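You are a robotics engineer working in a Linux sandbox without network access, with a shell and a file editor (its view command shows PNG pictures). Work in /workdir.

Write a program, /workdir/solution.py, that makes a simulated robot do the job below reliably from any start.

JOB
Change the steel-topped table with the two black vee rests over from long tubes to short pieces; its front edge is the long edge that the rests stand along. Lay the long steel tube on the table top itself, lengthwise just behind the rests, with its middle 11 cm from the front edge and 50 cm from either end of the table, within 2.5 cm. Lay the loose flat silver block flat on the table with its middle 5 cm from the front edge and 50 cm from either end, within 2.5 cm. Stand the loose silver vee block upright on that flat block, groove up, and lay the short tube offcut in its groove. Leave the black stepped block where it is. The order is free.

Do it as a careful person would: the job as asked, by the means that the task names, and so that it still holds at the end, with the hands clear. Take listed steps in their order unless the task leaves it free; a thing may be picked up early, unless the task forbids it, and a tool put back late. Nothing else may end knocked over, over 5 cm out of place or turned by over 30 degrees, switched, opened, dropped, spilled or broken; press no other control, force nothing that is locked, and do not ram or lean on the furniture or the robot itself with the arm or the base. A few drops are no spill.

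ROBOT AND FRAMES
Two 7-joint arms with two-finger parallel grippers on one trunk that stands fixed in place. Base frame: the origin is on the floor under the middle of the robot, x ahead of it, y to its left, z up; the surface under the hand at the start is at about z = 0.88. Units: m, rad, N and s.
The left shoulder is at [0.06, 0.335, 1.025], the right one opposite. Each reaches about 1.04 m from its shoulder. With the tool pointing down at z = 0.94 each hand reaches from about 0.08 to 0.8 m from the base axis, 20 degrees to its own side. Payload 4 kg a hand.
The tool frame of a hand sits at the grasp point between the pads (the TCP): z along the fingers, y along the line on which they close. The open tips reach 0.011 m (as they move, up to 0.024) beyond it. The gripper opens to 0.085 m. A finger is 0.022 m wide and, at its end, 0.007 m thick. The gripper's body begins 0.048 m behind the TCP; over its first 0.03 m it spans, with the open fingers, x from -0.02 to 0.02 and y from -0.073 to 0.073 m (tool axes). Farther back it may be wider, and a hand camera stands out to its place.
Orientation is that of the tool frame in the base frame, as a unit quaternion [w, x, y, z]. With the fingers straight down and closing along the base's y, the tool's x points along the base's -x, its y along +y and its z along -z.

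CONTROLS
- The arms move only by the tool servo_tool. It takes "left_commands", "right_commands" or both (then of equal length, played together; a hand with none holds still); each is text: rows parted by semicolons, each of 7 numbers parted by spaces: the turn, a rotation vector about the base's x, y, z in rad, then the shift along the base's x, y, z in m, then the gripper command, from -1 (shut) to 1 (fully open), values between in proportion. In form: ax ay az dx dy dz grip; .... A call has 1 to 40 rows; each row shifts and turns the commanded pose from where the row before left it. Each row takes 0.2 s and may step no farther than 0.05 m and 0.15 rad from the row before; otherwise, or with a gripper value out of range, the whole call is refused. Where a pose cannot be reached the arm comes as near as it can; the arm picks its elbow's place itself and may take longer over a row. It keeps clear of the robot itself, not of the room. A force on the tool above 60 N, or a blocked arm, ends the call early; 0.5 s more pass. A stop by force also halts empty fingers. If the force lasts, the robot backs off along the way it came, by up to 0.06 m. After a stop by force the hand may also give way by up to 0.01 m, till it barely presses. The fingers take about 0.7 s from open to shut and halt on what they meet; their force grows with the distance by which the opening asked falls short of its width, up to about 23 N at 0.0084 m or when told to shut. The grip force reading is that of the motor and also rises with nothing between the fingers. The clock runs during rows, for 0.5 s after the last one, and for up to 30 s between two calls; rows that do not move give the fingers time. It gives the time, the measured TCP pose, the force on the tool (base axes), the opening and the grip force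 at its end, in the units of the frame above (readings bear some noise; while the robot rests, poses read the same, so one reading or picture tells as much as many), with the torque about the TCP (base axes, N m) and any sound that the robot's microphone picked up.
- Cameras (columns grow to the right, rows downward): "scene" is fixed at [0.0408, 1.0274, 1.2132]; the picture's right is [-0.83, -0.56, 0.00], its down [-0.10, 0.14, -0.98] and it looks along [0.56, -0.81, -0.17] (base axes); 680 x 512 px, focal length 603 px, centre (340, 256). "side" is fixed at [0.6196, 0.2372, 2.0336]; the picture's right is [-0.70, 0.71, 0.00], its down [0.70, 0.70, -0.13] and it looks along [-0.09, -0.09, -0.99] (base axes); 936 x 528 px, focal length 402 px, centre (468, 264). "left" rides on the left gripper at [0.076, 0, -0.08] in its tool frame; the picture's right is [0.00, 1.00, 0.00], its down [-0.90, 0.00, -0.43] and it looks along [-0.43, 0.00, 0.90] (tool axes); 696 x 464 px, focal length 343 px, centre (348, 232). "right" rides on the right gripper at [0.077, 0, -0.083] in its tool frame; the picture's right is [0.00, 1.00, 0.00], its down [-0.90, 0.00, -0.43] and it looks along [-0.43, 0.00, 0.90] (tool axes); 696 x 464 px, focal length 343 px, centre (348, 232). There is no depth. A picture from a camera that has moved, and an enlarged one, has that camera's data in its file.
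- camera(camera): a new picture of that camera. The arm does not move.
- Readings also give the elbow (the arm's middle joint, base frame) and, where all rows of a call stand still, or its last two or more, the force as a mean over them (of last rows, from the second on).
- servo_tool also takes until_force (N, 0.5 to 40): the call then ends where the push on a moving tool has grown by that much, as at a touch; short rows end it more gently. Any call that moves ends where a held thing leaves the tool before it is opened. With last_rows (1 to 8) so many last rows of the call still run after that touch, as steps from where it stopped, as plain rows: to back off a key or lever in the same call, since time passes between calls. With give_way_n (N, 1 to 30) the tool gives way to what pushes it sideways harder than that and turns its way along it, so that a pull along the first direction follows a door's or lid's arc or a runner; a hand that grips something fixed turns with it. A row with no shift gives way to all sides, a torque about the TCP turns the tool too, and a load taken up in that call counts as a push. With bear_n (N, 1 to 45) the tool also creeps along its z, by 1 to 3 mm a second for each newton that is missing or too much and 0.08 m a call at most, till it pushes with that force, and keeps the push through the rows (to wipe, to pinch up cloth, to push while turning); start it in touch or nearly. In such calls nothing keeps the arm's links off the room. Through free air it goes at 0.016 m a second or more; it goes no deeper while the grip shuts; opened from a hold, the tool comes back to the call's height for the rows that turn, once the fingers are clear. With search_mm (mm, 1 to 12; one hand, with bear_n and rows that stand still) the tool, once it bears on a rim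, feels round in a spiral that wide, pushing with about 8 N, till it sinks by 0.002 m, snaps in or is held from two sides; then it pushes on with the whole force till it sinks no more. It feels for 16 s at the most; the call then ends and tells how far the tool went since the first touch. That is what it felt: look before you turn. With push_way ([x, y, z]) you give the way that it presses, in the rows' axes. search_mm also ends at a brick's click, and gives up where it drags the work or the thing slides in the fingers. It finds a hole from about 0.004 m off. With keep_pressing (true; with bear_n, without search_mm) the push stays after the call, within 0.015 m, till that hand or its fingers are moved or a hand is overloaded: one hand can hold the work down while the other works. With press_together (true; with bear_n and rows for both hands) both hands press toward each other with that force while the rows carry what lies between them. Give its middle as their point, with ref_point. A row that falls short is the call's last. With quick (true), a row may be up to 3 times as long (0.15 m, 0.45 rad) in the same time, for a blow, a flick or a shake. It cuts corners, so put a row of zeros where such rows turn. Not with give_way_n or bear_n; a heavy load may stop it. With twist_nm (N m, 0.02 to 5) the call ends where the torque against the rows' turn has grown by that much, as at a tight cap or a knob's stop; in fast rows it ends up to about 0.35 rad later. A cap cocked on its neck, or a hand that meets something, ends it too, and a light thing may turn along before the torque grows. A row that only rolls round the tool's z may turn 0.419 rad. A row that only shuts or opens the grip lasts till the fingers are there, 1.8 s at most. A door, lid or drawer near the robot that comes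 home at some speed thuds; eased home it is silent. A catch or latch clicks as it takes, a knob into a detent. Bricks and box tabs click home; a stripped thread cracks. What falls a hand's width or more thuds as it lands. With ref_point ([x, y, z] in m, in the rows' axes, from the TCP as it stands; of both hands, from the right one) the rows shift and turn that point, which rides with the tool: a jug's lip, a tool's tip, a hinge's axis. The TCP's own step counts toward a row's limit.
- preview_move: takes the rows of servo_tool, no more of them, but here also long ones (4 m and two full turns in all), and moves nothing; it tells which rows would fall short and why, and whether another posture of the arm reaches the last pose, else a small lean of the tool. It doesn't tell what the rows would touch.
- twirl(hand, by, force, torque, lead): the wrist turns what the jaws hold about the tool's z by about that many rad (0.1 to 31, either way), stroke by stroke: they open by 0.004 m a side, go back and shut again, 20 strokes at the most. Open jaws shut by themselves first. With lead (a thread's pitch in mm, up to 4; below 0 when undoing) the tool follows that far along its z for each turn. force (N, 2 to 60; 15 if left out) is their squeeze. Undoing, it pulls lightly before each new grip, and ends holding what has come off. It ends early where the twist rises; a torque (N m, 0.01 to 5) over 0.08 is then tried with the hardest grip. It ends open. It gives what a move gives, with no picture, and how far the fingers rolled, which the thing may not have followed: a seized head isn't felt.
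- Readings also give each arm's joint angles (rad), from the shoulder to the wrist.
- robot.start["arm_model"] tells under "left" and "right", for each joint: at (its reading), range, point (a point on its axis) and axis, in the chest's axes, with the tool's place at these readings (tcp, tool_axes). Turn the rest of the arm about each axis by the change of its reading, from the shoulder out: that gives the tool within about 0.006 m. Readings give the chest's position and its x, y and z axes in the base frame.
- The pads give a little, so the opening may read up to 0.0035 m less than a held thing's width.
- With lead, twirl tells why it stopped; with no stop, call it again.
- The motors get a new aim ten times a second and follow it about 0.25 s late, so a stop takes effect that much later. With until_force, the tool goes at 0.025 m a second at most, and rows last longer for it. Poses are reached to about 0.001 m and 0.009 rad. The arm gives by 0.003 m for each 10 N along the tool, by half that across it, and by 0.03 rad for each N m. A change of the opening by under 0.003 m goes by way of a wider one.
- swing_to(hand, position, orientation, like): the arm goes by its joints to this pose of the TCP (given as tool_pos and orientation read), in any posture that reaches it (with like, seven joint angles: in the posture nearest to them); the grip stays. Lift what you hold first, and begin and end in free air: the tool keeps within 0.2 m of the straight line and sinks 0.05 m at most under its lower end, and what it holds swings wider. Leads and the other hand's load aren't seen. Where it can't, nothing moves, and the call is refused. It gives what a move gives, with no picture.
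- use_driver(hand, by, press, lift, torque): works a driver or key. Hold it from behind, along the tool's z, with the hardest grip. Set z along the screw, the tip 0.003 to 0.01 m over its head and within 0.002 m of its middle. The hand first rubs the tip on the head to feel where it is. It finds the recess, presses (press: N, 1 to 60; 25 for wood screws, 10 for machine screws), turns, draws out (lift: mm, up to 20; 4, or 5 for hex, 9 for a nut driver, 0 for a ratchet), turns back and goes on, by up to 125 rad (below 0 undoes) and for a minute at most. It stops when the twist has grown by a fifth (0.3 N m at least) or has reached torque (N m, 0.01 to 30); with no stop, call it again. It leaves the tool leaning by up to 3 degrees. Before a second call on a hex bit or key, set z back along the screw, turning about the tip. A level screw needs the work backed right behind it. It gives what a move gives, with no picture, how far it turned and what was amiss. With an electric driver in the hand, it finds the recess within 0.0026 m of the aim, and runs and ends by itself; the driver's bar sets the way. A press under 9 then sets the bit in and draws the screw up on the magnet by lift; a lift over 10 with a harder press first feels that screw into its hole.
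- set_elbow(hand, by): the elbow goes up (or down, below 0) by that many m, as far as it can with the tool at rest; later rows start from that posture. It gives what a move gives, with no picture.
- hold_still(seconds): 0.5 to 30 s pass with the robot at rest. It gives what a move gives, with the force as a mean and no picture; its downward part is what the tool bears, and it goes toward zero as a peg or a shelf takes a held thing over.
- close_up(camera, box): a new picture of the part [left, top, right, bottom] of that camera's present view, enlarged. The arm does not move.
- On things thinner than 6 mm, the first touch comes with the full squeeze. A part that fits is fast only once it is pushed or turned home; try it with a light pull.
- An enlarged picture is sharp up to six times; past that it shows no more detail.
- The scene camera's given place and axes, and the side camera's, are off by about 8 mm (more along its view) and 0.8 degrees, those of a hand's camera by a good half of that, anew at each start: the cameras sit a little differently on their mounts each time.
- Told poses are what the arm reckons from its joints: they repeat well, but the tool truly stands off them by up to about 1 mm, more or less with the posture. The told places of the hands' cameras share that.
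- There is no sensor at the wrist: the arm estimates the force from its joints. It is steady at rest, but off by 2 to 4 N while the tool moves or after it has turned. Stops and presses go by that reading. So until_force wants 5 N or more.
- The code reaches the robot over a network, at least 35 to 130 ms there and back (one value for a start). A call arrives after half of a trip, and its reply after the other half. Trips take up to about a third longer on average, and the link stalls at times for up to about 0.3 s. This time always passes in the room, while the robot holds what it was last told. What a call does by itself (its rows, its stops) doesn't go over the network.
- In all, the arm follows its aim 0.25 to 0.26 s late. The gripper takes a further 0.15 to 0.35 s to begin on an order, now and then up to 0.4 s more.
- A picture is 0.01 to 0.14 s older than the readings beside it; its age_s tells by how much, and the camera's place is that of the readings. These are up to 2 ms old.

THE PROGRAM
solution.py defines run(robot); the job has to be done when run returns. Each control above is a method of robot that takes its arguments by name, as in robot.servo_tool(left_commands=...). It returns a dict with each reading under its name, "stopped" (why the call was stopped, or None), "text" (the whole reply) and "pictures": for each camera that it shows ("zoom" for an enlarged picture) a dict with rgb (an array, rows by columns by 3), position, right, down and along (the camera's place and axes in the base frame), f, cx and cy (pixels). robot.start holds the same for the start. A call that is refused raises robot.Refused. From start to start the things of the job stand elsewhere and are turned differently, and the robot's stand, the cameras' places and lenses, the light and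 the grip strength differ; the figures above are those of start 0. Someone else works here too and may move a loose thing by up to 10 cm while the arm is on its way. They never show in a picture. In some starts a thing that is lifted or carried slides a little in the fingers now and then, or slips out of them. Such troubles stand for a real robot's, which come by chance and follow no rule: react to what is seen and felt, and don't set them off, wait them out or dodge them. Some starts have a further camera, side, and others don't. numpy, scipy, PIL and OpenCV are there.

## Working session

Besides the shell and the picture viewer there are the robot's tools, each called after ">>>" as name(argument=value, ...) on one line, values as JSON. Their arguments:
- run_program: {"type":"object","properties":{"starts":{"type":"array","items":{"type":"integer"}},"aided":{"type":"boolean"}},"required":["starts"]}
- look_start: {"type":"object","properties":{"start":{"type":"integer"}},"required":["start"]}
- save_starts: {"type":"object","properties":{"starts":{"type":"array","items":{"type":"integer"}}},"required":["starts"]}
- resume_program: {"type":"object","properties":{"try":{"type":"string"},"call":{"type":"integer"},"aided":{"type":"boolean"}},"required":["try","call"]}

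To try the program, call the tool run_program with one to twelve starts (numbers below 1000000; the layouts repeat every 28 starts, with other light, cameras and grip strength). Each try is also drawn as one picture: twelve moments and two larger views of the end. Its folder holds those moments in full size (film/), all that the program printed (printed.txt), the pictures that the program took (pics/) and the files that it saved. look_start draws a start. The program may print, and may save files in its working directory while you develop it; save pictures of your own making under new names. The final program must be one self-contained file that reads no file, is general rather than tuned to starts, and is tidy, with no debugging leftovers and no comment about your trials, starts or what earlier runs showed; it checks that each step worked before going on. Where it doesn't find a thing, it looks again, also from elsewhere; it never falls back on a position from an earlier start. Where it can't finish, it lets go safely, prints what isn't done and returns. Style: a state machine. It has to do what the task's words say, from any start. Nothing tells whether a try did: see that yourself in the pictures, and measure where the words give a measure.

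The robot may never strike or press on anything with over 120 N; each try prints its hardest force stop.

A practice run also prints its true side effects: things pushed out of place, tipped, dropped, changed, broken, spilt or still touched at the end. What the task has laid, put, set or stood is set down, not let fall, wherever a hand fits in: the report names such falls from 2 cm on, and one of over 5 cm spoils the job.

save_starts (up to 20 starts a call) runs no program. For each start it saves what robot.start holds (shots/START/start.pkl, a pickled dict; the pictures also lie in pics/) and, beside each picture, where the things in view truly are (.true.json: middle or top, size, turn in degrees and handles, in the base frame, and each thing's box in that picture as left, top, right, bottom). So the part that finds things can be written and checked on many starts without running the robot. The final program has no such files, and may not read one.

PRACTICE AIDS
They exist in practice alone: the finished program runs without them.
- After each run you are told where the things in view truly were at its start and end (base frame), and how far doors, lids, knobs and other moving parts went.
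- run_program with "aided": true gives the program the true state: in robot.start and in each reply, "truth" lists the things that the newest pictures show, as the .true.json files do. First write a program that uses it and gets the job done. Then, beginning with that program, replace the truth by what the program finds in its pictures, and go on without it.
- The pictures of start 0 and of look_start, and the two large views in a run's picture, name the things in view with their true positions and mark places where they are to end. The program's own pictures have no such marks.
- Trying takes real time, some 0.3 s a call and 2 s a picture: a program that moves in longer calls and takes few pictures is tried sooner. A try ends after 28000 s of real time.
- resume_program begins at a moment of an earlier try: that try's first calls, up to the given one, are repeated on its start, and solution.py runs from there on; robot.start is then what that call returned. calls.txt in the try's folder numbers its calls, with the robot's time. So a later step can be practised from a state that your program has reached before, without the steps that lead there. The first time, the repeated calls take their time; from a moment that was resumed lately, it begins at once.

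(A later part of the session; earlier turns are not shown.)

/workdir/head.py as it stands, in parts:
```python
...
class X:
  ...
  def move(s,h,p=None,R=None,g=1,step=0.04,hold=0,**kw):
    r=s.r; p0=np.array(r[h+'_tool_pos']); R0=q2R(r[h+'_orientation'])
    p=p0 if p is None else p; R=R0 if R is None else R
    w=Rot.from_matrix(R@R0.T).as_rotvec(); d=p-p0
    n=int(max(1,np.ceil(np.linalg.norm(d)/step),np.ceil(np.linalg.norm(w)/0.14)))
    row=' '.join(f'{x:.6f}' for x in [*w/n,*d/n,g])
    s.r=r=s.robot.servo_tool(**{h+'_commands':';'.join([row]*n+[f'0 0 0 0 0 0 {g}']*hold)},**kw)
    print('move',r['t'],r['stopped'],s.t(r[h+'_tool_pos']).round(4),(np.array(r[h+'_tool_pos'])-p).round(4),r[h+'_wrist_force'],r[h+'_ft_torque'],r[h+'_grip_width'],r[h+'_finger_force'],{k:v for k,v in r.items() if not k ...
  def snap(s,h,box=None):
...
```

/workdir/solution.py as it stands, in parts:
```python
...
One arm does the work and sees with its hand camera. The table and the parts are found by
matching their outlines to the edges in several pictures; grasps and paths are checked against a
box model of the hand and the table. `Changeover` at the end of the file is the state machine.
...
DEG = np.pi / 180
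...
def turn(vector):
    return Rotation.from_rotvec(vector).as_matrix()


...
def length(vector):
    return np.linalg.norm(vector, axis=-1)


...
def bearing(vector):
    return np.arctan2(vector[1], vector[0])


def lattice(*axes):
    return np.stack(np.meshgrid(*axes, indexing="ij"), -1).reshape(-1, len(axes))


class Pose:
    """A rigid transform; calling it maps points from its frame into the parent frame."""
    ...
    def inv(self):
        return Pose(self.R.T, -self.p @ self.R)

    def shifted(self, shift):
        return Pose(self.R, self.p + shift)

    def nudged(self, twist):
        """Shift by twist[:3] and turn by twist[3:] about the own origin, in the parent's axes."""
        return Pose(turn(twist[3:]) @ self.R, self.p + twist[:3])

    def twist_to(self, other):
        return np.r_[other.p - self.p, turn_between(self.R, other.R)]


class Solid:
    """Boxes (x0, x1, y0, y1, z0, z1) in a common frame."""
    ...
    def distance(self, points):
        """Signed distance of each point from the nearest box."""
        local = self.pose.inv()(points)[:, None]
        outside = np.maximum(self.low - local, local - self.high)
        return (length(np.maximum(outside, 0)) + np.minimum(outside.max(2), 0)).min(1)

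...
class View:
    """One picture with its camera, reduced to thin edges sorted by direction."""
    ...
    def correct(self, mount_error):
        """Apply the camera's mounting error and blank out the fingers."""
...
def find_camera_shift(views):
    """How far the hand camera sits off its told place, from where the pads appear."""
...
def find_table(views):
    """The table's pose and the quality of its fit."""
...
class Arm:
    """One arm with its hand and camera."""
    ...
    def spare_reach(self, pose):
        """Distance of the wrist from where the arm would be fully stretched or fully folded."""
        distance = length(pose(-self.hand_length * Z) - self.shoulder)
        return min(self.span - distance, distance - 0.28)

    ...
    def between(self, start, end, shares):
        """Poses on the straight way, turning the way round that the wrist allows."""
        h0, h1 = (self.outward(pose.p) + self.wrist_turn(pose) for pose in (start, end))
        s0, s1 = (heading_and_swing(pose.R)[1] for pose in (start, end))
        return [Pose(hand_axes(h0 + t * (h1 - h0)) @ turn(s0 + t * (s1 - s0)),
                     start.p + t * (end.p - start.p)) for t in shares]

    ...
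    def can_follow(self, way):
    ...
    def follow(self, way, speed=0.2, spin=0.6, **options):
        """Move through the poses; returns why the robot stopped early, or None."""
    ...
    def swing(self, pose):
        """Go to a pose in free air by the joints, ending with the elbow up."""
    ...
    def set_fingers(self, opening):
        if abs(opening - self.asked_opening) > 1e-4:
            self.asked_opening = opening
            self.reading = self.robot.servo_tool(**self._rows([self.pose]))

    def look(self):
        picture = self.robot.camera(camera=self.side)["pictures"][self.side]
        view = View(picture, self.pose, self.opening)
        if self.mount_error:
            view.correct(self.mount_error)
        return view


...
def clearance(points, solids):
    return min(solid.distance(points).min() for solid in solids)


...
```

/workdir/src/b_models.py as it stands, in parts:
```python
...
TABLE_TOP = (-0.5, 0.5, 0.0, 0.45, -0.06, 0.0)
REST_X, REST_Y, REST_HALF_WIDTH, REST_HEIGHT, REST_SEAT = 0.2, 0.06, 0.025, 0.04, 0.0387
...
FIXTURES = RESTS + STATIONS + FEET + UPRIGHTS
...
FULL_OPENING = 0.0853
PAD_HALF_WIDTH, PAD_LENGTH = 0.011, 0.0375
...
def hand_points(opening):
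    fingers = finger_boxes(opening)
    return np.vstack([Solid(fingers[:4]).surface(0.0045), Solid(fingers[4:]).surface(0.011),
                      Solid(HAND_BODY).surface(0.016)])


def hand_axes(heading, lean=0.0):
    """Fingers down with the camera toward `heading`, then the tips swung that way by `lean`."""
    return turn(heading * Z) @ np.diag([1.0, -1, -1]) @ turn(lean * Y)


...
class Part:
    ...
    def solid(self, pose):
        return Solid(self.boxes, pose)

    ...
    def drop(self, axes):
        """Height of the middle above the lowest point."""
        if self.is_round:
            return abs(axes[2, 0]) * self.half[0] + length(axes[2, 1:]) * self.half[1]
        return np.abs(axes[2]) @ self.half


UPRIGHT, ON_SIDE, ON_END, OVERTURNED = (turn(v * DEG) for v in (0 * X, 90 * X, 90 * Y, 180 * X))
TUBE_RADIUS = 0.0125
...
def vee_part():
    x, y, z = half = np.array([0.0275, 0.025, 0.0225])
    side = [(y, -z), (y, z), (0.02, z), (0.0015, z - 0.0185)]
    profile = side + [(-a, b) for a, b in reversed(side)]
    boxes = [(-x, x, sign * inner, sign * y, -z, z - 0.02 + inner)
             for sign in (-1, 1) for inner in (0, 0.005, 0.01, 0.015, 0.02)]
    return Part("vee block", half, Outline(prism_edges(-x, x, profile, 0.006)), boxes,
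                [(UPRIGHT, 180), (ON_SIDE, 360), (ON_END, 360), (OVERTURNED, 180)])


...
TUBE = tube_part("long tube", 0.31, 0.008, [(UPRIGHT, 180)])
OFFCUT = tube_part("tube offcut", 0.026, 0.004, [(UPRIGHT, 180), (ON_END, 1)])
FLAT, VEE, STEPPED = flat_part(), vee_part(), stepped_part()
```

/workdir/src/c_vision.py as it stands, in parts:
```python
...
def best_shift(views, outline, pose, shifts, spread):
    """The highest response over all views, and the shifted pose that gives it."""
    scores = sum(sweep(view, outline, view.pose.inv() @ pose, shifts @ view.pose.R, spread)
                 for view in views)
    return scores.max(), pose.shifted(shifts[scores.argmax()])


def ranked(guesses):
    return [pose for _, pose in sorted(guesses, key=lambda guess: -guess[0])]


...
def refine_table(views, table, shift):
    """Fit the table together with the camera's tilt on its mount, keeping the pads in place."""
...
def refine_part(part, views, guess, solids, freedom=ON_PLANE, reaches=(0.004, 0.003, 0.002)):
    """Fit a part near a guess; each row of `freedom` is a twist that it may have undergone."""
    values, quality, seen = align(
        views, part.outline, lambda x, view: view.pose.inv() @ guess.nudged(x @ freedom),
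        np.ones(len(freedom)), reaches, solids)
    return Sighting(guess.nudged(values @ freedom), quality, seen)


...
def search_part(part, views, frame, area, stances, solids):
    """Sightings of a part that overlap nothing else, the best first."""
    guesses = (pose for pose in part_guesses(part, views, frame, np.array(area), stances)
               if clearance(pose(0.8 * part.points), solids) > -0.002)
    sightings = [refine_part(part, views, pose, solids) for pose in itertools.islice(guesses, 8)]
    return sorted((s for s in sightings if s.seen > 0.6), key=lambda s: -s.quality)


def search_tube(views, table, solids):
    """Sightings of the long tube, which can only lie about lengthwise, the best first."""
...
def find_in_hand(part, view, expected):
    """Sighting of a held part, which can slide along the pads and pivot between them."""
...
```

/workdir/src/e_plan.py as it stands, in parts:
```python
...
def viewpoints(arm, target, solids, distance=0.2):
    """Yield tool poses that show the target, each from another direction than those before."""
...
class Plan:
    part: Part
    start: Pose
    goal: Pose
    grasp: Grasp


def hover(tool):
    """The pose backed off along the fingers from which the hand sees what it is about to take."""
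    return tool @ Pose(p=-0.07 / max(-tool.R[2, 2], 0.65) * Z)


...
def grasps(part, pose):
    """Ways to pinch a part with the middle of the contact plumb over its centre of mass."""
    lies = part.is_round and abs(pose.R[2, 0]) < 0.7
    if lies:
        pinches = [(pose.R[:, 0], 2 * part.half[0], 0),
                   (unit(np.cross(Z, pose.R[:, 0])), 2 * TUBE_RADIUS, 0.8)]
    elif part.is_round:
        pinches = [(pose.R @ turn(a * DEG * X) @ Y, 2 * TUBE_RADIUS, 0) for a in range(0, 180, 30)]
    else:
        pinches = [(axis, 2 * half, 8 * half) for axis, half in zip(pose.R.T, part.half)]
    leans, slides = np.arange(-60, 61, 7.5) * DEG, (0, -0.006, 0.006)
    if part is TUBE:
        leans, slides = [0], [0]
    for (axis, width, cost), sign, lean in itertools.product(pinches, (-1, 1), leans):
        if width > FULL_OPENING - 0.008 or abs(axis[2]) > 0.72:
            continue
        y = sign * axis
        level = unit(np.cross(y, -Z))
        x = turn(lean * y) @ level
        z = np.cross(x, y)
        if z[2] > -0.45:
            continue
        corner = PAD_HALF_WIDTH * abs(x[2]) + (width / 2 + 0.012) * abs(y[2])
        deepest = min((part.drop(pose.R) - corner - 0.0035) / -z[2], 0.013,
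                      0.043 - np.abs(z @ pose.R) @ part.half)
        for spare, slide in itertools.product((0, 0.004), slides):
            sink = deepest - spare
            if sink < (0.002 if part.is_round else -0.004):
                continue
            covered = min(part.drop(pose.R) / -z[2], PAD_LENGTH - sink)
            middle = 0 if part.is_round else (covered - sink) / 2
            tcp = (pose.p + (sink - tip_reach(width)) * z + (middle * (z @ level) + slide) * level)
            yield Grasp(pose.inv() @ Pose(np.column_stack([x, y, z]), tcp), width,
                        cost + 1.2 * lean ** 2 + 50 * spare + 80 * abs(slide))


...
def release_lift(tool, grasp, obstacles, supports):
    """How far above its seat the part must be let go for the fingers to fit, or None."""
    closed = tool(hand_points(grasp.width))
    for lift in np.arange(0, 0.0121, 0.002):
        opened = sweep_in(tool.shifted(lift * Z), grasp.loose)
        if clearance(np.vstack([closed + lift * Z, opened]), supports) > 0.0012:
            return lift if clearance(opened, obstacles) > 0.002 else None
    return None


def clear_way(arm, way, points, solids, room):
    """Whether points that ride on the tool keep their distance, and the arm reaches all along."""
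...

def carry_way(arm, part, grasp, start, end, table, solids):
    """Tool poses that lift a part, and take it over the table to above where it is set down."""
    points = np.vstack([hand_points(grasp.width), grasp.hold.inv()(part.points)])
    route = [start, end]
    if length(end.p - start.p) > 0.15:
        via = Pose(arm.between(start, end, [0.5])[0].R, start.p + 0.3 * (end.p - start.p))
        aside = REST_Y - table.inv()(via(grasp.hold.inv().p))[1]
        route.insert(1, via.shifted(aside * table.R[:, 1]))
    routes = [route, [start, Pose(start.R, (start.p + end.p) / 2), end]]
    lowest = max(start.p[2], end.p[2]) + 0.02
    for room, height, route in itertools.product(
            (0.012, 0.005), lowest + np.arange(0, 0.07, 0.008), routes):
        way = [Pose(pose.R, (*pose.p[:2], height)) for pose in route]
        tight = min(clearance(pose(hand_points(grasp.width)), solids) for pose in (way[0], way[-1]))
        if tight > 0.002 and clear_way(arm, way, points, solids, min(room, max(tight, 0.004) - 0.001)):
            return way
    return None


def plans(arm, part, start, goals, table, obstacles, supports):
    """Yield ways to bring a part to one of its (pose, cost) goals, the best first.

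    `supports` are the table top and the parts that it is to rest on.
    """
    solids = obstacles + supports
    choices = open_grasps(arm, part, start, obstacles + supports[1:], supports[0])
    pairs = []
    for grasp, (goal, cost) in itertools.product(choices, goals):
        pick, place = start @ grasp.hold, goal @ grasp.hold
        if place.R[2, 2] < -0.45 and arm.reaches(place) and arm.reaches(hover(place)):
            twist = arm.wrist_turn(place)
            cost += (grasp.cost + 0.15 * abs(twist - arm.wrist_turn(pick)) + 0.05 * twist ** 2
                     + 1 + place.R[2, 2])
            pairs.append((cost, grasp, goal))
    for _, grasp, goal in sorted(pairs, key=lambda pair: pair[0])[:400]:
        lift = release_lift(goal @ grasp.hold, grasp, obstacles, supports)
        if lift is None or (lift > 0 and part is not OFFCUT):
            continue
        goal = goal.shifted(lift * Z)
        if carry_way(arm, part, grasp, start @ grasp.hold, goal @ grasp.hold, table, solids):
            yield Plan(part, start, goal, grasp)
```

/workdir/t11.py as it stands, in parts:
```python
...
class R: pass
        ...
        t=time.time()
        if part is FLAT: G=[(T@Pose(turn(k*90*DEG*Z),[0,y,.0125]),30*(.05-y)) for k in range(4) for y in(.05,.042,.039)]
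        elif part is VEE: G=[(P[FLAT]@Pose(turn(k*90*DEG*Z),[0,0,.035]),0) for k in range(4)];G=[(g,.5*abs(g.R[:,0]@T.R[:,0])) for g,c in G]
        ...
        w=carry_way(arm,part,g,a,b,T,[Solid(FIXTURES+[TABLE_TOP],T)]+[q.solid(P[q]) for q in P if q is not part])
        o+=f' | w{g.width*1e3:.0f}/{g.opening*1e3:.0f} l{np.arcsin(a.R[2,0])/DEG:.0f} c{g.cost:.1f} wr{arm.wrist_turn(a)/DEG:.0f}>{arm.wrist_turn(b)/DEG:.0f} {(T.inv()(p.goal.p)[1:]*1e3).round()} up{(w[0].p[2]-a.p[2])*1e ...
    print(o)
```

```bash
cd /workdir; python3 - <<'E'
s=open('src/e_plan.py').read()
a=s.index('        corner = PAD_HALF');b=s.index('            covered = ')
s=s[:a]+'''        corner = PAD_HALF_WIDTH * abs(x[2]) + (width / 2 + 0.012) * abs(y[2])
        above_table = 0.005 if part is OFFCUT else 0.0035
        deepest = min((part.drop(pose.R) - corner - above_table) / -z[2], 0.013,
                      0.043 - np.abs(z @ pose.R) @ part.half)
        for spare, slide in itertools.product((0, 0.0025), slides):
            sink = deepest - spare
            if sink < -0.004:
                continue
'''+s[b:]
s=s.replace("np.arange(0, 0.0121, 0.002)","np.arange(0, 0.0131, 0.001)")
s=s.replace('''        pinches = [(axis, 2 * half, 8 * half) for axis, half in zip(pose.R.T, part.half)]''','''        pinches = zip(pose.R.T, 2 * part.half, (0.4, 0, 1))''')
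a=s.index('def carry_way');b=s.index('def plans')
s=s[:a]+'''def at_height(pose, height):
    return Pose(pose.R, (*pose.p[:2], height))


def carry_routes(arm, grasp, start, end, table):
    """Ground plans of a carry: out from among the fixtures, then along the front strip."""
    if length(end.p - start.p) < 0.15:
        yield [start, end]
        return

    def in_lane(share, turned, lane):
        pose = Pose(arm.between(start, end, [turned])[0].R, start.p + share * (end.p - start.p))
        return pose.shifted((lane - table.inv()(pose(grasp.hold.inv().p))[1]) * table.R[:, 1])

    for lane, turned in itertools.product((0.055, 0.035), (0.85, 0.0)):
        yield [start, in_lane(0.04, 0, lane), in_lane(0.7 if turned else 0.4, turned, lane), end]


def carry_way(arm, part, grasp, start, end, table, solids):
    """Tool poses that take a part, no higher than it must go, to above where it is set down."""
    hand, load = hand_points(grasp.width), grasp.hold.inv()(part.points)
    points = np.vstack([hand, load, load - 0.009 * start.R[2], load - 0.009 * end.R[2]])
    ways = []
    for route in carry_routes(arm, grasp, start, end, table):
        heights = [start.p[2] + 0.02]
        for leg in zip(route, route[1:]):
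            room = 0.001 if leg[0] is start or leg[1] is end else 0.005
            heights.append(next(
                (height for height in min(start.p[2], end.p[2]) + np.arange(0.02, 0.14, 0.006)
                 if clear_way(arm, [at_height(pose, height) for pose in leg], points, solids, room)),
                np.inf))
        heights.append(end.p[2] + 0.02)
        if max(heights) < np.inf:
            way = list(map(at_height, route, np.maximum(heights[:-1], heights[1:])))
            if all(arm.spare_reach(pose) > 0.003 for pose in way):
                ways.append((-max(heights), way))
                if max(heights) < max(start.p[2] + 0.065, end.p[2] + 0.035):
                    break
    return ranked(ways)[0] if ways else None


'''+s[b:]
open('src/e_plan.py','w').write(s)
s=open('src/b_models.py').read()
s=s.replace("for inner in (0, 0.005, 0.01, 0.015, 0.02)]","for inner in np.linspace(0, 0.02, 9)]")
s+='''GROOVE_SEAT = VEE.half[2] - 0.02 + TUBE_RADIUS * np.sqrt(2)
'''
open('src/b_models.py','w').write(s)
E
cat > src/f_job.py <<'E'


# ---------------------------------------------------------------------------- the job

TUBE_GOAL_Y, BLOCK_GOAL_Y = 0.11, 0.05
# A slide rail ends 11 cm from the edge, so the tube reaches the table top only against the rests.
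TUBE_LANE_Y = REST_Y + REST_HALF_WIDTH + TUBE_RADIUS
ORDER = (TUBE, FLAT, VEE, OFFCUT)
RESTS_ON = {VEE: FLAT, OFFCUT: VEE}
SEAT = {VEE: FLAT.half[2] + VEE.half[2], OFFCUT: GROOVE_SEAT}
STRIP = (-0.5, 0.5, 0.0, 0.16)
SURE, DOUBTFUL = 0.57, 0.42  # shares of an outline that lie on edges
MAX_GRASPS, MAX_SEARCHES, MAX_STEPS = 7, 10, 300


class State(Enum):
    ORIENT = auto()
    SURVEY = auto()
    CHOOSE = auto()
    SEARCH = auto()
    APPROACH = auto()
    GRIP = auto()
    CARRY = auto()
    SET_DOWN = auto()
    RELEASE = auto()
    CHECK = auto()
    INSPECT = auto()
    WITHDRAW = auto()
    END = auto()


class Stuck(Exception):
    """The job cannot go on."""


def note(*words):
    pass


class Changeover:
    """Each state is the method of its name, which returns the next state."""

    def __init__(self, robot):
        self.robot = robot
        self.arms = [Arm(robot, side) for side in ("left", "right")]
        self.arm = self.arms[0]
        self.table = None
        self.poses = {}  # of the parts whose place is known
        self.last_seen = {}
        self.given_up = set()
        self.grasp_counts = dict.fromkeys(ORDER, 0)
        self.search_counts = dict.fromkeys(ORDER, 0)
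        self.part = self.goals = self.plan = None
        self.parking = self.second_look = False

    def run(self):
        state = State.ORIENT
        for step in itertools.count():
            if state is State.END:
                break
            try:
                if step == MAX_STEPS:
                    raise Stuck("too many steps")
                note("STATE", state.name, self.part and self.part.name)
                state = getattr(self, state.name.lower())()
            except (Stuck, self.robot.Refused) as reason:
                print(f"Stopped in {state.name}: {reason}")
                state = State.END if state is State.WITHDRAW else State.WITHDRAW
        left = [part.name for part in ORDER if not self.is_placed(part)]
        print("Not in place: " + ", ".join(left) if left else "The table is changed over.")

    # ------------------------------------------------------------------ what is known

    def obstacles(self, *but):
        return [Solid(FIXTURES, self.table)] + [
            part.solid(pose) for part, pose in self.poses.items() if part not in but]

    def solids(self, *but):
        return self.obstacles(*but) + [Solid(TABLE_TOP, self.table)]

    def remember(self, part, pose):
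        note("seen", part, pose)
        self.poses[part], self.last_seen[part] = pose, pose.p

    def seat(self, part):
        return self.poses[RESTS_ON[part]].shifted(SEAT[part] * Z)

    def is_placed(self, part):
        if part not in self.poses:
            return False
        pose = self.table.inv() @ self.poses[part]
        if part is TUBE:
            return (length(pose.p[:2] - (0, TUBE_GOAL_Y)) < 0.022
                    and pose.p[2] < TUBE_RADIUS + 0.005 and abs(pose.R[0, 0]) > 0.999)
        if part is FLAT:
            return (length(pose.p[:2] - (0, BLOCK_GOAL_Y)) < 0.02
                    and pose.p[2] < FLAT.half[2] + 0.004 and abs(pose.R[2, 2]) > 0.998)
        if not self.is_placed(RESTS_ON[part]):
            return False
        pose = self.seat(part).inv() @ self.poses[part]
        if part is VEE:
            return length(pose.p[:2]) < 0.009 and abs(pose.p[2]) < 0.004 and pose.R[2, 2] > 0.998
        return abs(pose.p[0]) < 0.011 and length(pose.p[1:]) < 0.005 and abs(pose.R[0, 0]) > 0.99

    def goal_poses(self, part):
        """(pose, cost) of each way in which the part may lie at the end."""
        quarters = [Pose(turn(angle * DEG * Z)) for angle in (0, 90, 180, 270)]
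        if part is TUBE:
            return [(self.table @ Pose(p=(x, TUBE_LANE_Y, TUBE_RADIUS)), 100 * abs(x))
                    for x in (0, -0.006, 0.006, -0.012, 0.012)]
        if part is FLAT:
            return [(self.table @ Pose(side, (0, BLOCK_GOAL_Y - y, FLAT.half[2])) @ quarter, 60 * y)
                    for y in (0, 0.004, 0.009, 0.012) for side in (UPRIGHT, OVERTURNED)
                    for quarter in quarters]
        if part is VEE:  # with the groove crosswise, an offcut that is lost cannot roll off the edge
            poses = [self.seat(part) @ quarter for quarter in quarters]
            return [(pose, 0.5 * abs(pose.R[:, 0] @ self.table.R[:, 0])) for pose in poses]
        return [(self.seat(part) @ half @ Pose(turn(roll * DEG * X)), 0)
                for half in quarters[::2] for roll in range(0, 360, 30)]

    def parking_poses(self, part):
        """Free places on the front strip, for a part that is in the way or must be turned over."""
        goals = []
        for x, (axes, _), yaw in itertools.product(
                (0.11, -0.11, 0.37, -0.37, 0.45), part.stances[:3], range(0, 360, 45)):
            pose = self.table @ Pose(turn(yaw * DEG * Z) @ axes, (x, 0.043, part.drop(axes)))
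            goals.append((pose, length(pose.p - self.poses[part].p) + 4 * (axes is not UPRIGHT)))
        return goals

    def under(self, part):
        return [] if self.parking or part not in RESTS_ON else list(ORDER[1:ORDER.index(part)])

    def near(self, part, pose, room):
        """The other parts that are closer than `room` to the part at this pose."""
        return [other for other, place in self.poses.items()
                if other is not part and other not in self.under(part)
                and min(other.solid(place).distance(pose(part.points)),
                        part.solid(pose).distance(place(other.points))) < room]

    def load_of(self, part):
        """The parts that lie on this one."""
        pose = self.poses[part]
        return [other for other in ORDER[1:] if other in self.poses and other is not part
                and self.poses[other].p[2] > pose.p[2] + 0.015
                and length((self.poses[other].p - pose.p)[:2]) < 0.04]

    # ------------------------------------------------------------------ looking and moving

    def travel(self, target):
        """Take the empty hand through free air; says whether it arrived."""
        arm, solids = self.arm, self.solids()
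        start, points = arm.pose, hand_points(FULL_OPENING)
        room = min(0.02, *(clearance(pose(points), solids) - 0.002 for pose in (start, target)))
        for back in (0, 0.04, 0.08, 0.13, 0.2):
            way = [pose @ Pose(p=-back * Z) for pose in (start, target) if back] + [target]
            if clear_way(arm, [start] + way, points, solids, room) and arm.can_follow(way):
                arm.asked_opening = FULL_OPENING
                return arm.follow(way) is None and length(arm.pose.p - target.p) < 0.005
        note("no way to", target)
        return False

    def views_of(self, target, count, skip=0):
        views = []
        for pose in itertools.islice(viewpoints(self.arm, target, self.solids()), skip, skip + 8):
            if self.travel(pose):
                views.append(self.arm.look())
            if len(views) == count:
                break
        return views

    def confirm(self, part, views, expected):
        """Sighting of a part on the level and close to the place where it is expected."""
        solids = self.obstacles(part)
        if part is TUBE:
            freedom = np.kron(np.eye(2), self.table.R.T)[[0, 1, 2, 4, 5]] * 0.002
            return refine_part(part, views, expected, solids, freedom, (0.006, 0.004, 0.003, 0.002))
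        steps = np.arange(-0.018, 0.0181, 0.0015)
        guess = ranked(best_shift(views, part.outline, expected.nudged(np.r_[0, 0, 0, yaw * Z]),
                                  lattice(steps, steps, [0]), 3)
                       for yaw in np.arange(-12, 13, 4) * DEG)[0]
        return max((refine_part(part, views, pose, solids) for pose in (expected, guess)),
                   key=lambda s: s.quality - 5 * length(s.pose.p - expected.p))

    def accept(self, part, sighting, quality=SURE):
        note("sighting", part, sighting.pose, round(sighting.quality, 2), round(sighting.seen, 1))
        good = sighting.quality > quality and sighting.seen > (0.2 if part is TUBE else 0.6)
        if good:
            self.remember(part, sighting.pose)
        return good

    def locate(self, part, views, area, stances):
        """Look for a part all over an area of the table; says whether it was found."""
        solids = self.obstacles(part)
        if part is TUBE:
            sightings = search_tube(views, self.table, solids)
        else:
            sightings = search_part(part, views, self.table, area, stances, solids)
        return bool(sightings) and self.accept(part, sightings[0])

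    def holds(self):
        return abs(self.arm.opening - self.plan.grasp.width) < 0.005

    def lower(self, target, force):
        """Go to the target until something pushes back; returns the distance that is left."""
        for _ in range(3):
            before = self.arm.pose.p
            stopped = self.arm.follow([target], speed=0.02, until_force=force)
            if not stopped or length(self.arm.pose.p - before) < 0.002:
                break
            if self.arm.reading[self.arm.side + "_wrist_force"][2] > 4:
                break
        return length(self.arm.pose.p - target.p)

    # ------------------------------------------------------------------ states

    def orient(self):
        """Find the table, choose the arm that reaches all of its front, and park the other."""
        views = [View(self.robot.start["pictures"][arm.side], arm.pose, arm.opening)
                 for arm in self.arms]
        for view in views:
            view.correct(Pose(p=find_camera_shift([view])[0]))
        table, quality = find_table(views)
        note("table", round(quality, 2))
        if quality < 0.3:
            raise Stuck("the table is not in sight")
        self.table = table
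        ends = table([(-0.5, 0, 0), (0.5, 0, 0)])
        self.arm, idle = sorted(self.arms, key=lambda arm: length(ends - arm.shoulder).max())
        side, height = np.sign(idle.shoulder[1]), table.p[2] + 0.33
        idle.follow([at_height(idle.pose, height)])
        home = Pose(hand_axes(-side * 50 * DEG), idle.shoulder + (0.18, 0.21 * side, 0))
        idle.swing(at_height(home, height))
        self.arm.swing(next(viewpoints(self.arm, table((0, REST_Y, 0.03)), self.solids(), 0.24)))
        return State.SURVEY

    def survey(self):
        """Picture the whole front strip; measure the camera's mounting, the table and the parts."""
        views = [self.arm.look()]
        for x, count in ((0.39, 3), (-0.39, 3), (0, 1)):
            views += self.views_of(self.table((x, REST_Y, 0.01)), count, skip=int(x == 0))
        shift, pad_quality = find_camera_shift(views[:4])
        for view in views:
            view.correct(Pose(p=shift))
        self.table, self.arm.mount_error, quality = refine_table(views, self.table, shift)
        note("table", self.table.p, round(quality, 2), "pads", round(pad_quality, 2), shift)
        if min(quality, pad_quality) < 0.5:
            raise Stuck("the table cannot be measured")
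        for view in views:
            view.correct(self.arm.mount_error)
        for part in (TUBE, FLAT, VEE, STEPPED, OFFCUT):
            self.locate(part, views, STRIP, part.stances[:1])
        return State.CHOOSE

    def choose(self):
        """Pick the next part to move, clearing away first what lies on it or in its place."""
        self.parking = False
        for self.part in ORDER:
            if self.part not in self.poses and self.part not in self.given_up:
                return State.SEARCH
        part = next((part for part in ORDER if not self.is_placed(part)), None)
        if part is None:
            return State.INSPECT
        if part in self.given_up:
            raise Stuck(f"the {part.name} cannot be found")
        goals = self.goal_poses(part)
        self.goals = [goal for goal in goals if not self.near(part, goal[0], 0.005)]
        in_the_way = self.load_of(part)
        if not self.goals:
            in_the_way += [p for p in self.near(part, goals[0][0], 0.005) if p in ORDER[1:]]
        while in_the_way:
            part, self.parking = in_the_way[0], True
            in_the_way = self.load_of(part)
        self.part = part
        return State.APPROACH

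    def search(self):
        """Look for a lost part where it was last, then along the whole strip."""
        part = self.part
        self.search_counts[part] += 1
        last = self.table.inv()(self.last_seen[part])[0] if part in self.last_seen else 0
        spots = [np.clip(last, -0.39, 0.39)]
        spots += sorted((-0.39, -0.13, 0.13, 0.39), key=lambda x: abs(x - last))
        views = []
        for x in spots if self.search_counts[part] <= MAX_SEARCHES else ():
            views = views[-6:] + self.views_of(self.table((x, 0.07, 0.01)), 3)
            area = (max(x - 0.17, STRIP[0]), min(x + 0.17, STRIP[1]), *STRIP[2:])
            if self.locate(part, views, area, part.stances):
                return State.CHOOSE
        self.given_up.add(part)
        return State.CHOOSE

    def approach(self):
        """Plan the move, go above the part, and see that it still lies where it did."""
        arm, part = self.arm, self.part
        if self.grasp_counts[part] >= MAX_GRASPS:
            raise Stuck(f"the {part.name} does not get to its place")
        for self.plan in itertools.islice(self.candidate_plans(), 12):
            plan = self.plan
            pick, place = plan.start @ plan.grasp.hold, plan.goal @ plan.grasp.hold
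            note("plan", part, plan.goal, "pick", pick, plan.grasp.width, plan.grasp.opening)
            whole = [hover(pick), pick] + self.way_to_goal(pick) + [place]
            if arm.can_follow(whole) and self.travel(hover(pick)):
                break
        else:
            raise Stuck(f"the hand finds no way to move the {part.name}")
        sighting = self.confirm(part, [arm.look()], plan.start)
        if not self.accept(part, sighting, DOUBTFUL if self.second_look else SURE):
            del self.poses[part]
            self.second_look = True
            return State.CHOOSE
        self.second_look = False
        change = plan.start.twist_to(sighting.pose)
        if length(change[:3]) > 0.005 or length(change[3:]) > 5 * DEG:
            return State.CHOOSE
        if part is TUBE:  # a close view corrects the way across; it does not show the ends
            across = (change[:3] @ self.table.R[:, 1]) * self.table.R[:, 1]
            self.remember(part, plan.start.shifted(across))
            plan.goal = plan.goal.shifted(across)
        plan.start = self.poses[part]
        return State.GRIP

    def candidate_plans(self):
        part, start = self.part, self.poses[self.part]
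        for self.parking in (True,) if self.parking else (False, True):
            goals, under = self.goals, self.under(part)
            if self.parking:
                goals = [goal for goal in self.parking_poses(part)
                         if part is not TUBE and not self.near(part, goal[0], 0.008)]
            supports = [Solid(TABLE_TOP, self.table)] + [p.solid(self.poses[p]) for p in under]
            yield from plans(self.arm, part, start, goals, self.table,
                             self.obstacles(part, *under), supports)

    def way_to_goal(self, start):
        plan = self.plan
        end = plan.goal @ plan.grasp.hold
        if plan.part is TUBE:
            height = end.p[2] + REST_HEIGHT + 0.016
            behind = end.shifted(0.004 * self.table.R[:, 1])
            return [at_height(start, height), at_height(behind, height), behind.shifted(0.032 * Z)]
        return carry_way(self.arm, plan.part, plan.grasp, start, end, self.table,
                         self.solids(plan.part))

    def grip(self):
        """Go down around the part and close; the opening must then be the part's width."""
        arm, plan = self.arm, self.plan
        self.grasp_counts[plan.part] += 1
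        pick = plan.start @ plan.grasp.hold
        arm.set_fingers(plan.grasp.opening)
        arm.follow([hover(pick)])
        if self.lower(pick, 12) > 0.004:
            note("blocked on the way in")
            return State.RELEASE
        arm.set_fingers(0)
        return State.CARRY if self.holds() else State.RELEASE

    def carry(self):
        """Lift the part and take it to just above its place."""
        arm, plan = self.arm, self.plan
        stopped = arm.follow(plan.way, speed=0.13)
        self.last_seen[plan.part] = arm.pose(plan.grasp.hold.inv().p)
        del self.poses[plan.part]
        note("carry", stopped)
        return State.SET_DOWN if self.holds() else State.RELEASE

    def set_down(self):
        """See how the part sits in the fingers, and lower it until it bears on its seat."""
        arm, plan = self.arm, self.plan
        if plan.part is not TUBE:
            sighting = find_in_hand(plan.part, arm.look(), arm.pose @ plan.grasp.hold.inv())
            note("in hand", plan.part, sighting.pose, round(sighting.quality, 2),
                 plan.grasp.hold.inv().twist_to(arm.pose.inv() @ sighting.pose))
            if sighting.quality > SURE:
                plan.grasp.hold = sighting.pose.inv() @ arm.pose
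        place = plan.goal @ plan.grasp.hold
        if plan.part is TUBE:
            self.lower(place.shifted(0.022 * Z + 0.003 * self.table.R[:, 1]), 20)
            self.lower(place.shifted(0.012 * Z), 20)
        else:
            arm.follow([place.shifted(0.02 * Z)], speed=0.08)
        left = self.lower(place.shifted(-0.0015 * Z), 25 if plan.part is TUBE else 12)
        note("left", left)
        return State.RELEASE

    def release(self):
        """Open just enough, and back out along the fingers."""
        arm, plan = self.arm, self.plan
        if arm.asked_opening == 0:
            if self.holds():
                self.remember(plan.part, plan.goal)
            arm.set_fingers(min(max(plan.grasp.loose, arm.opening + 0.005), FULL_OPENING))
        arm.follow([hover(arm.pose)], speed=0.1)
        return State.CHECK

    def check(self):
        """See where the part has ended up."""
        part = self.part
        self.arm.set_fingers(FULL_OPENING)
        expected = self.poses.pop(part, None)
        if expected:
            if self.under(part):
                expected = at_height(expected, self.seat(part).p[2])
            views = self.views_of(expected.p, 2) if part is TUBE else [self.arm.look()]
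            if not self.accept(part, self.confirm(part, views, expected)):
                views += self.views_of(expected.p, 2)
                self.accept(part, self.confirm(part, views, expected))
        return State.CHOOSE

    def inspect(self):
        """Measure the finished set-up once more from a distance."""
        views = self.views_of(self.poses[FLAT].p, 3)
        for part in ORDER:
            self.accept(part, self.confirm(part, views, self.poses[part]), DOUBTFUL) or self.poses.pop(part)
        return State.WITHDRAW if all(map(self.is_placed, ORDER)) else State.CHOOSE

    def withdraw(self):
        """Leave with an empty hand, clear of everything."""
        return State.END


def run(robot):
    Changeover(robot).run()
E
python3 - <<'E'
s=open('/workdir/src/f_job.py').read()
a=s.index('    def way_to_goal');b=s.index('    def grip(')
s=s[:a]+s[b:]
s=s.replace("self.way_to_goal(pick)","plan.way")
s=s.replace("stopped = arm.follow(plan.way, speed=0.13)","stopped = arm.follow([at_height(arm.pose, plan.way[0].p[2])] + plan.way[1:], speed=0.13)")
open('/workdir/src/f_job.py','w').write(s)
s=open('/workdir/src/e_plan.py').read()
s=s.replace("    grasp: Grasp\n","    grasp: Grasp\n    way: list\n")
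s=s.replace('''        if carry_way(arm, part, grasp, start @ grasp.hold, goal @ grasp.hold, table, solids):
            yield Plan(part, start, goal, grasp)''','''        way = carry_way(arm, part, grasp, start @ grasp.hold, goal @ grasp.hold, table, solids)
        if way:
            yield Plan(part, start, goal, grasp, way)''')
s=s.replace('''    hand, load = hand_points''','''    if part is TUBE:
        height, behind = end.p[2] + REST_HEIGHT + 0.016, end.shifted(0.004 * table.R[:, 1])
        return [at_height(start, height), at_height(behind, height), behind.shifted(0.032 * Z)]
    hand, load = hand_points''')
open('/workdir/src/e_plan.py','w').write(s)
E
cat > devwrap.py <<'E'


import pickle as _pk, time as _time, traceback as _tb
np.set_printoptions(suppress=True, precision=4, linewidth=200)
_N={'long tube':'long tube','flat block':'setup block','vee block':'vee block','tube offcut':'tube offcut','stepped block':'step block'}
class _Rec:
    def __init__(s,robot):
        s._r=robot;s.start=robot.start;s.Refused=robot.Refused;s.last=robot.start;s.truth=robot.start.get('truth');s.n=0;s.pics=open('pics.pkl','wb');s.k=0
    def __getattr__(s,name):
        def f(**kw):
            s.n+=1
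            try: r=getattr(s._r,name)(**kw)
            except s.Refused as e: note('  REFUSED',name,e);raise
            s.truth=r.get('truth') or s.truth
            if 'left_tool_pos' in r:
                s.last=r;T=_J.table or Pose()
                note(f'  #{s.n}',name[:5],r['t'],(T.inv()(r['left_tool_pos'])*1e3).round(1),'F',r['left_wrist_force'],'w',r['left_grip_width'],r['left_finger_force'],np.round(r['left_joint angles'],1),(r['stopped'] or '')[:110],*[l for l in r['text'].split('\n') if 'sound' in l or 'hear' in l])
            elif name=='preview_move':
                if 'short' in r['text']: note('  preview',r['text'][:300])
            elif r['pictures']:
                _pk.dump((list(r['pictures'].values())[0],{**{k:v for k,v in s.last.items() if k!='pictures'},'truth':s.truth}),s.pics);s.pics.flush();note('  pic',s.k);s.k+=1
            return r
        return f
def note(*words):
    T=_J.table or Pose();o=[];tr=None
    for w in words:
        if isinstance(w,Part):
            tr=[t for t in _R.truth or [] if t['name']==_N[w.name]];w=w.name
        if isinstance(w,Pose):
            q=T.inv()@w;w=f'{(q.p*1e3).round(1)} yaw {bearing(q.R[:,0])/DEG:.1f} tilt {np.arccos(np.clip(abs(q.R[2,2]),-1,1))/DEG:.0f}'
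        o.append(w)
    if tr and words[0]!='plan': o+=['TRUE',(T.inv()(tr[0]['centre'])*1e3).round(1),(tr[0]['yaw']+135+180)%360-180,tr[0]['tilt']]
    if words[0]!='seen': print(*o,file=_F,flush=True)
def run(robot):
    global _J,_R,_F
    _F=open('log.txt','w');_R=_Rec(robot);_J=Changeover(_R);t=_time.time()
    _J.run();note('real',_time.time()-t,'cpu',_time.process_time())
E
cat src/*.py devwrap.py > solution.py; sed -i 's/for k in range(4) for y in(.05,.042,.039)\]/for k in range(4) for y in(.05,.046,.041,.038) if k%2==0 or y<.043]/; s/^        w=carry_way.*/        w=p.way/; s/(w\[0\].p\[2\]/(max(x.p[2] for x in w)/' t11.py; python3 t11.py 0 1 3 4 8 11 19 21 22 24
```

```text
0 | w75/85 l38 c1.9 wr31>-29 [50. 12.] up56 1s | w55/77 l30 c1.2 wr-39>-119 [50. 47.] up56 5s | w52/74 l22 c0.6 wr3>62 [50. 68.] up80 3s
1 | w75/85 l30 c1.7 wr33>-37 [50. 12.] up56 1s | w55/69 l15 c1.6 wr-29>54 [50. 47.] up56 5s | w25/47 l30 c1.8 wr-3>-37 [50. 79.] up86 3s
3 | w50/72 l45 c1.2 wr-53>-30 [41. 12.] up56 1s | w50/72 l15 c0.7 wr-77>-30 [41. 47.] up56 5s | w52/74 l30 c0.9 wr21>61 [41. 68.] up80 3s
4 | w75/85 l30 c1.7 wr0>-29 [50. 12.] up56 1s | w50/58 l45 c2.0 wr29>-29 [50. 47.] up56 4s | w52/74 l0 c0.5 wr9>61 [50. 69.] up80 3s
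8 | w75/85 l30 c1.7 wr-25>-29 [50. 12.] up56 1s | w50/72 l30 c0.8 wr106>-29 [50. 47.] up74 5s | w52/66 l-15 c0.8 wr111>61 [50. 69.] up80 3s
11 | w75/85 l30 c1.7 wr-3>-29 [50. 12.] up56 1s | w50/64 l-15 c1.0 wr-80>-29 [50. 47.] up80 7s | w52/74 l23 c0.8 wr6>61 [50. 68.] up80 3s
19 | w75/85 l23 c1.6 wr7>-36 [50. 12.] up56 1s | w55/69 l30 c1.7 wr2>-126 [50. 47.] up56 5s | w52/74 l0 c0.5 wr4>54 [50. 69.] up80 3s
21 | w50/72 l45 c1.2 wr-52>-30 [41. 12.] up56 1s | w50/58 l-15 c1.5 wr107>-29 [41. 47.] up80 8s | w52/74 l-7 c0.5 wr-118>-119 [41. 70.] up80 3s
22 | w50/72 l38 c1.4 wr-51>-30 [41. 12.] up56 1s | w50/72 l30 c0.8 wr-80>-30 [41. 47.] up56 5s | w25/47 l38 c2.8 wr-2>-31 [41. 77.] up84 3s
24 | w50/72 l30 c0.8 wr38>61 [41. 12.] up56 1s | w55/77 l30 c1.2 wr-23>60 [41. 47.] up56 4s | w52/74 l0 c0.5 wr-1>60 [41. 69.] up80 3s
```

>>> run_program(starts=[0], aided=true)

```text
start 0: the program ran to its end; ended at 200 s after 104 calls; force stops 0; side effects: none; picture: runs/007_start0/film.png
truly, at the start (base frame, m): long tube middle [0.608, 0.17, 0.919], turned -135.0 degrees; transfer table top [0.615, 0.163, 0.88], turned -135.0 degrees; setup block middle [0.889, 0.421, 0.892], turned -53.0 degrees; vee block middle [0.36, -0.108, 0.902], turned -5.0 degrees; tube offcut middle [0.269, -0.145, 0.892], turned 27.0 degrees
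truly, at the end (base frame, m): long tube middle [0.635, 0.143, 0.892], turned -135.0 degrees; transfer table top [0.615, 0.163, 0.88], turned -135.0 degrees; setup block middle [0.601, 0.178, 0.892], turned -135.0 degrees; vee block middle [0.6, 0.178, 0.927], turned -45.0 degrees; tube offcut middle [0.601, 0.177, 0.949], turned 135.0 degrees
The table is changed over.
```

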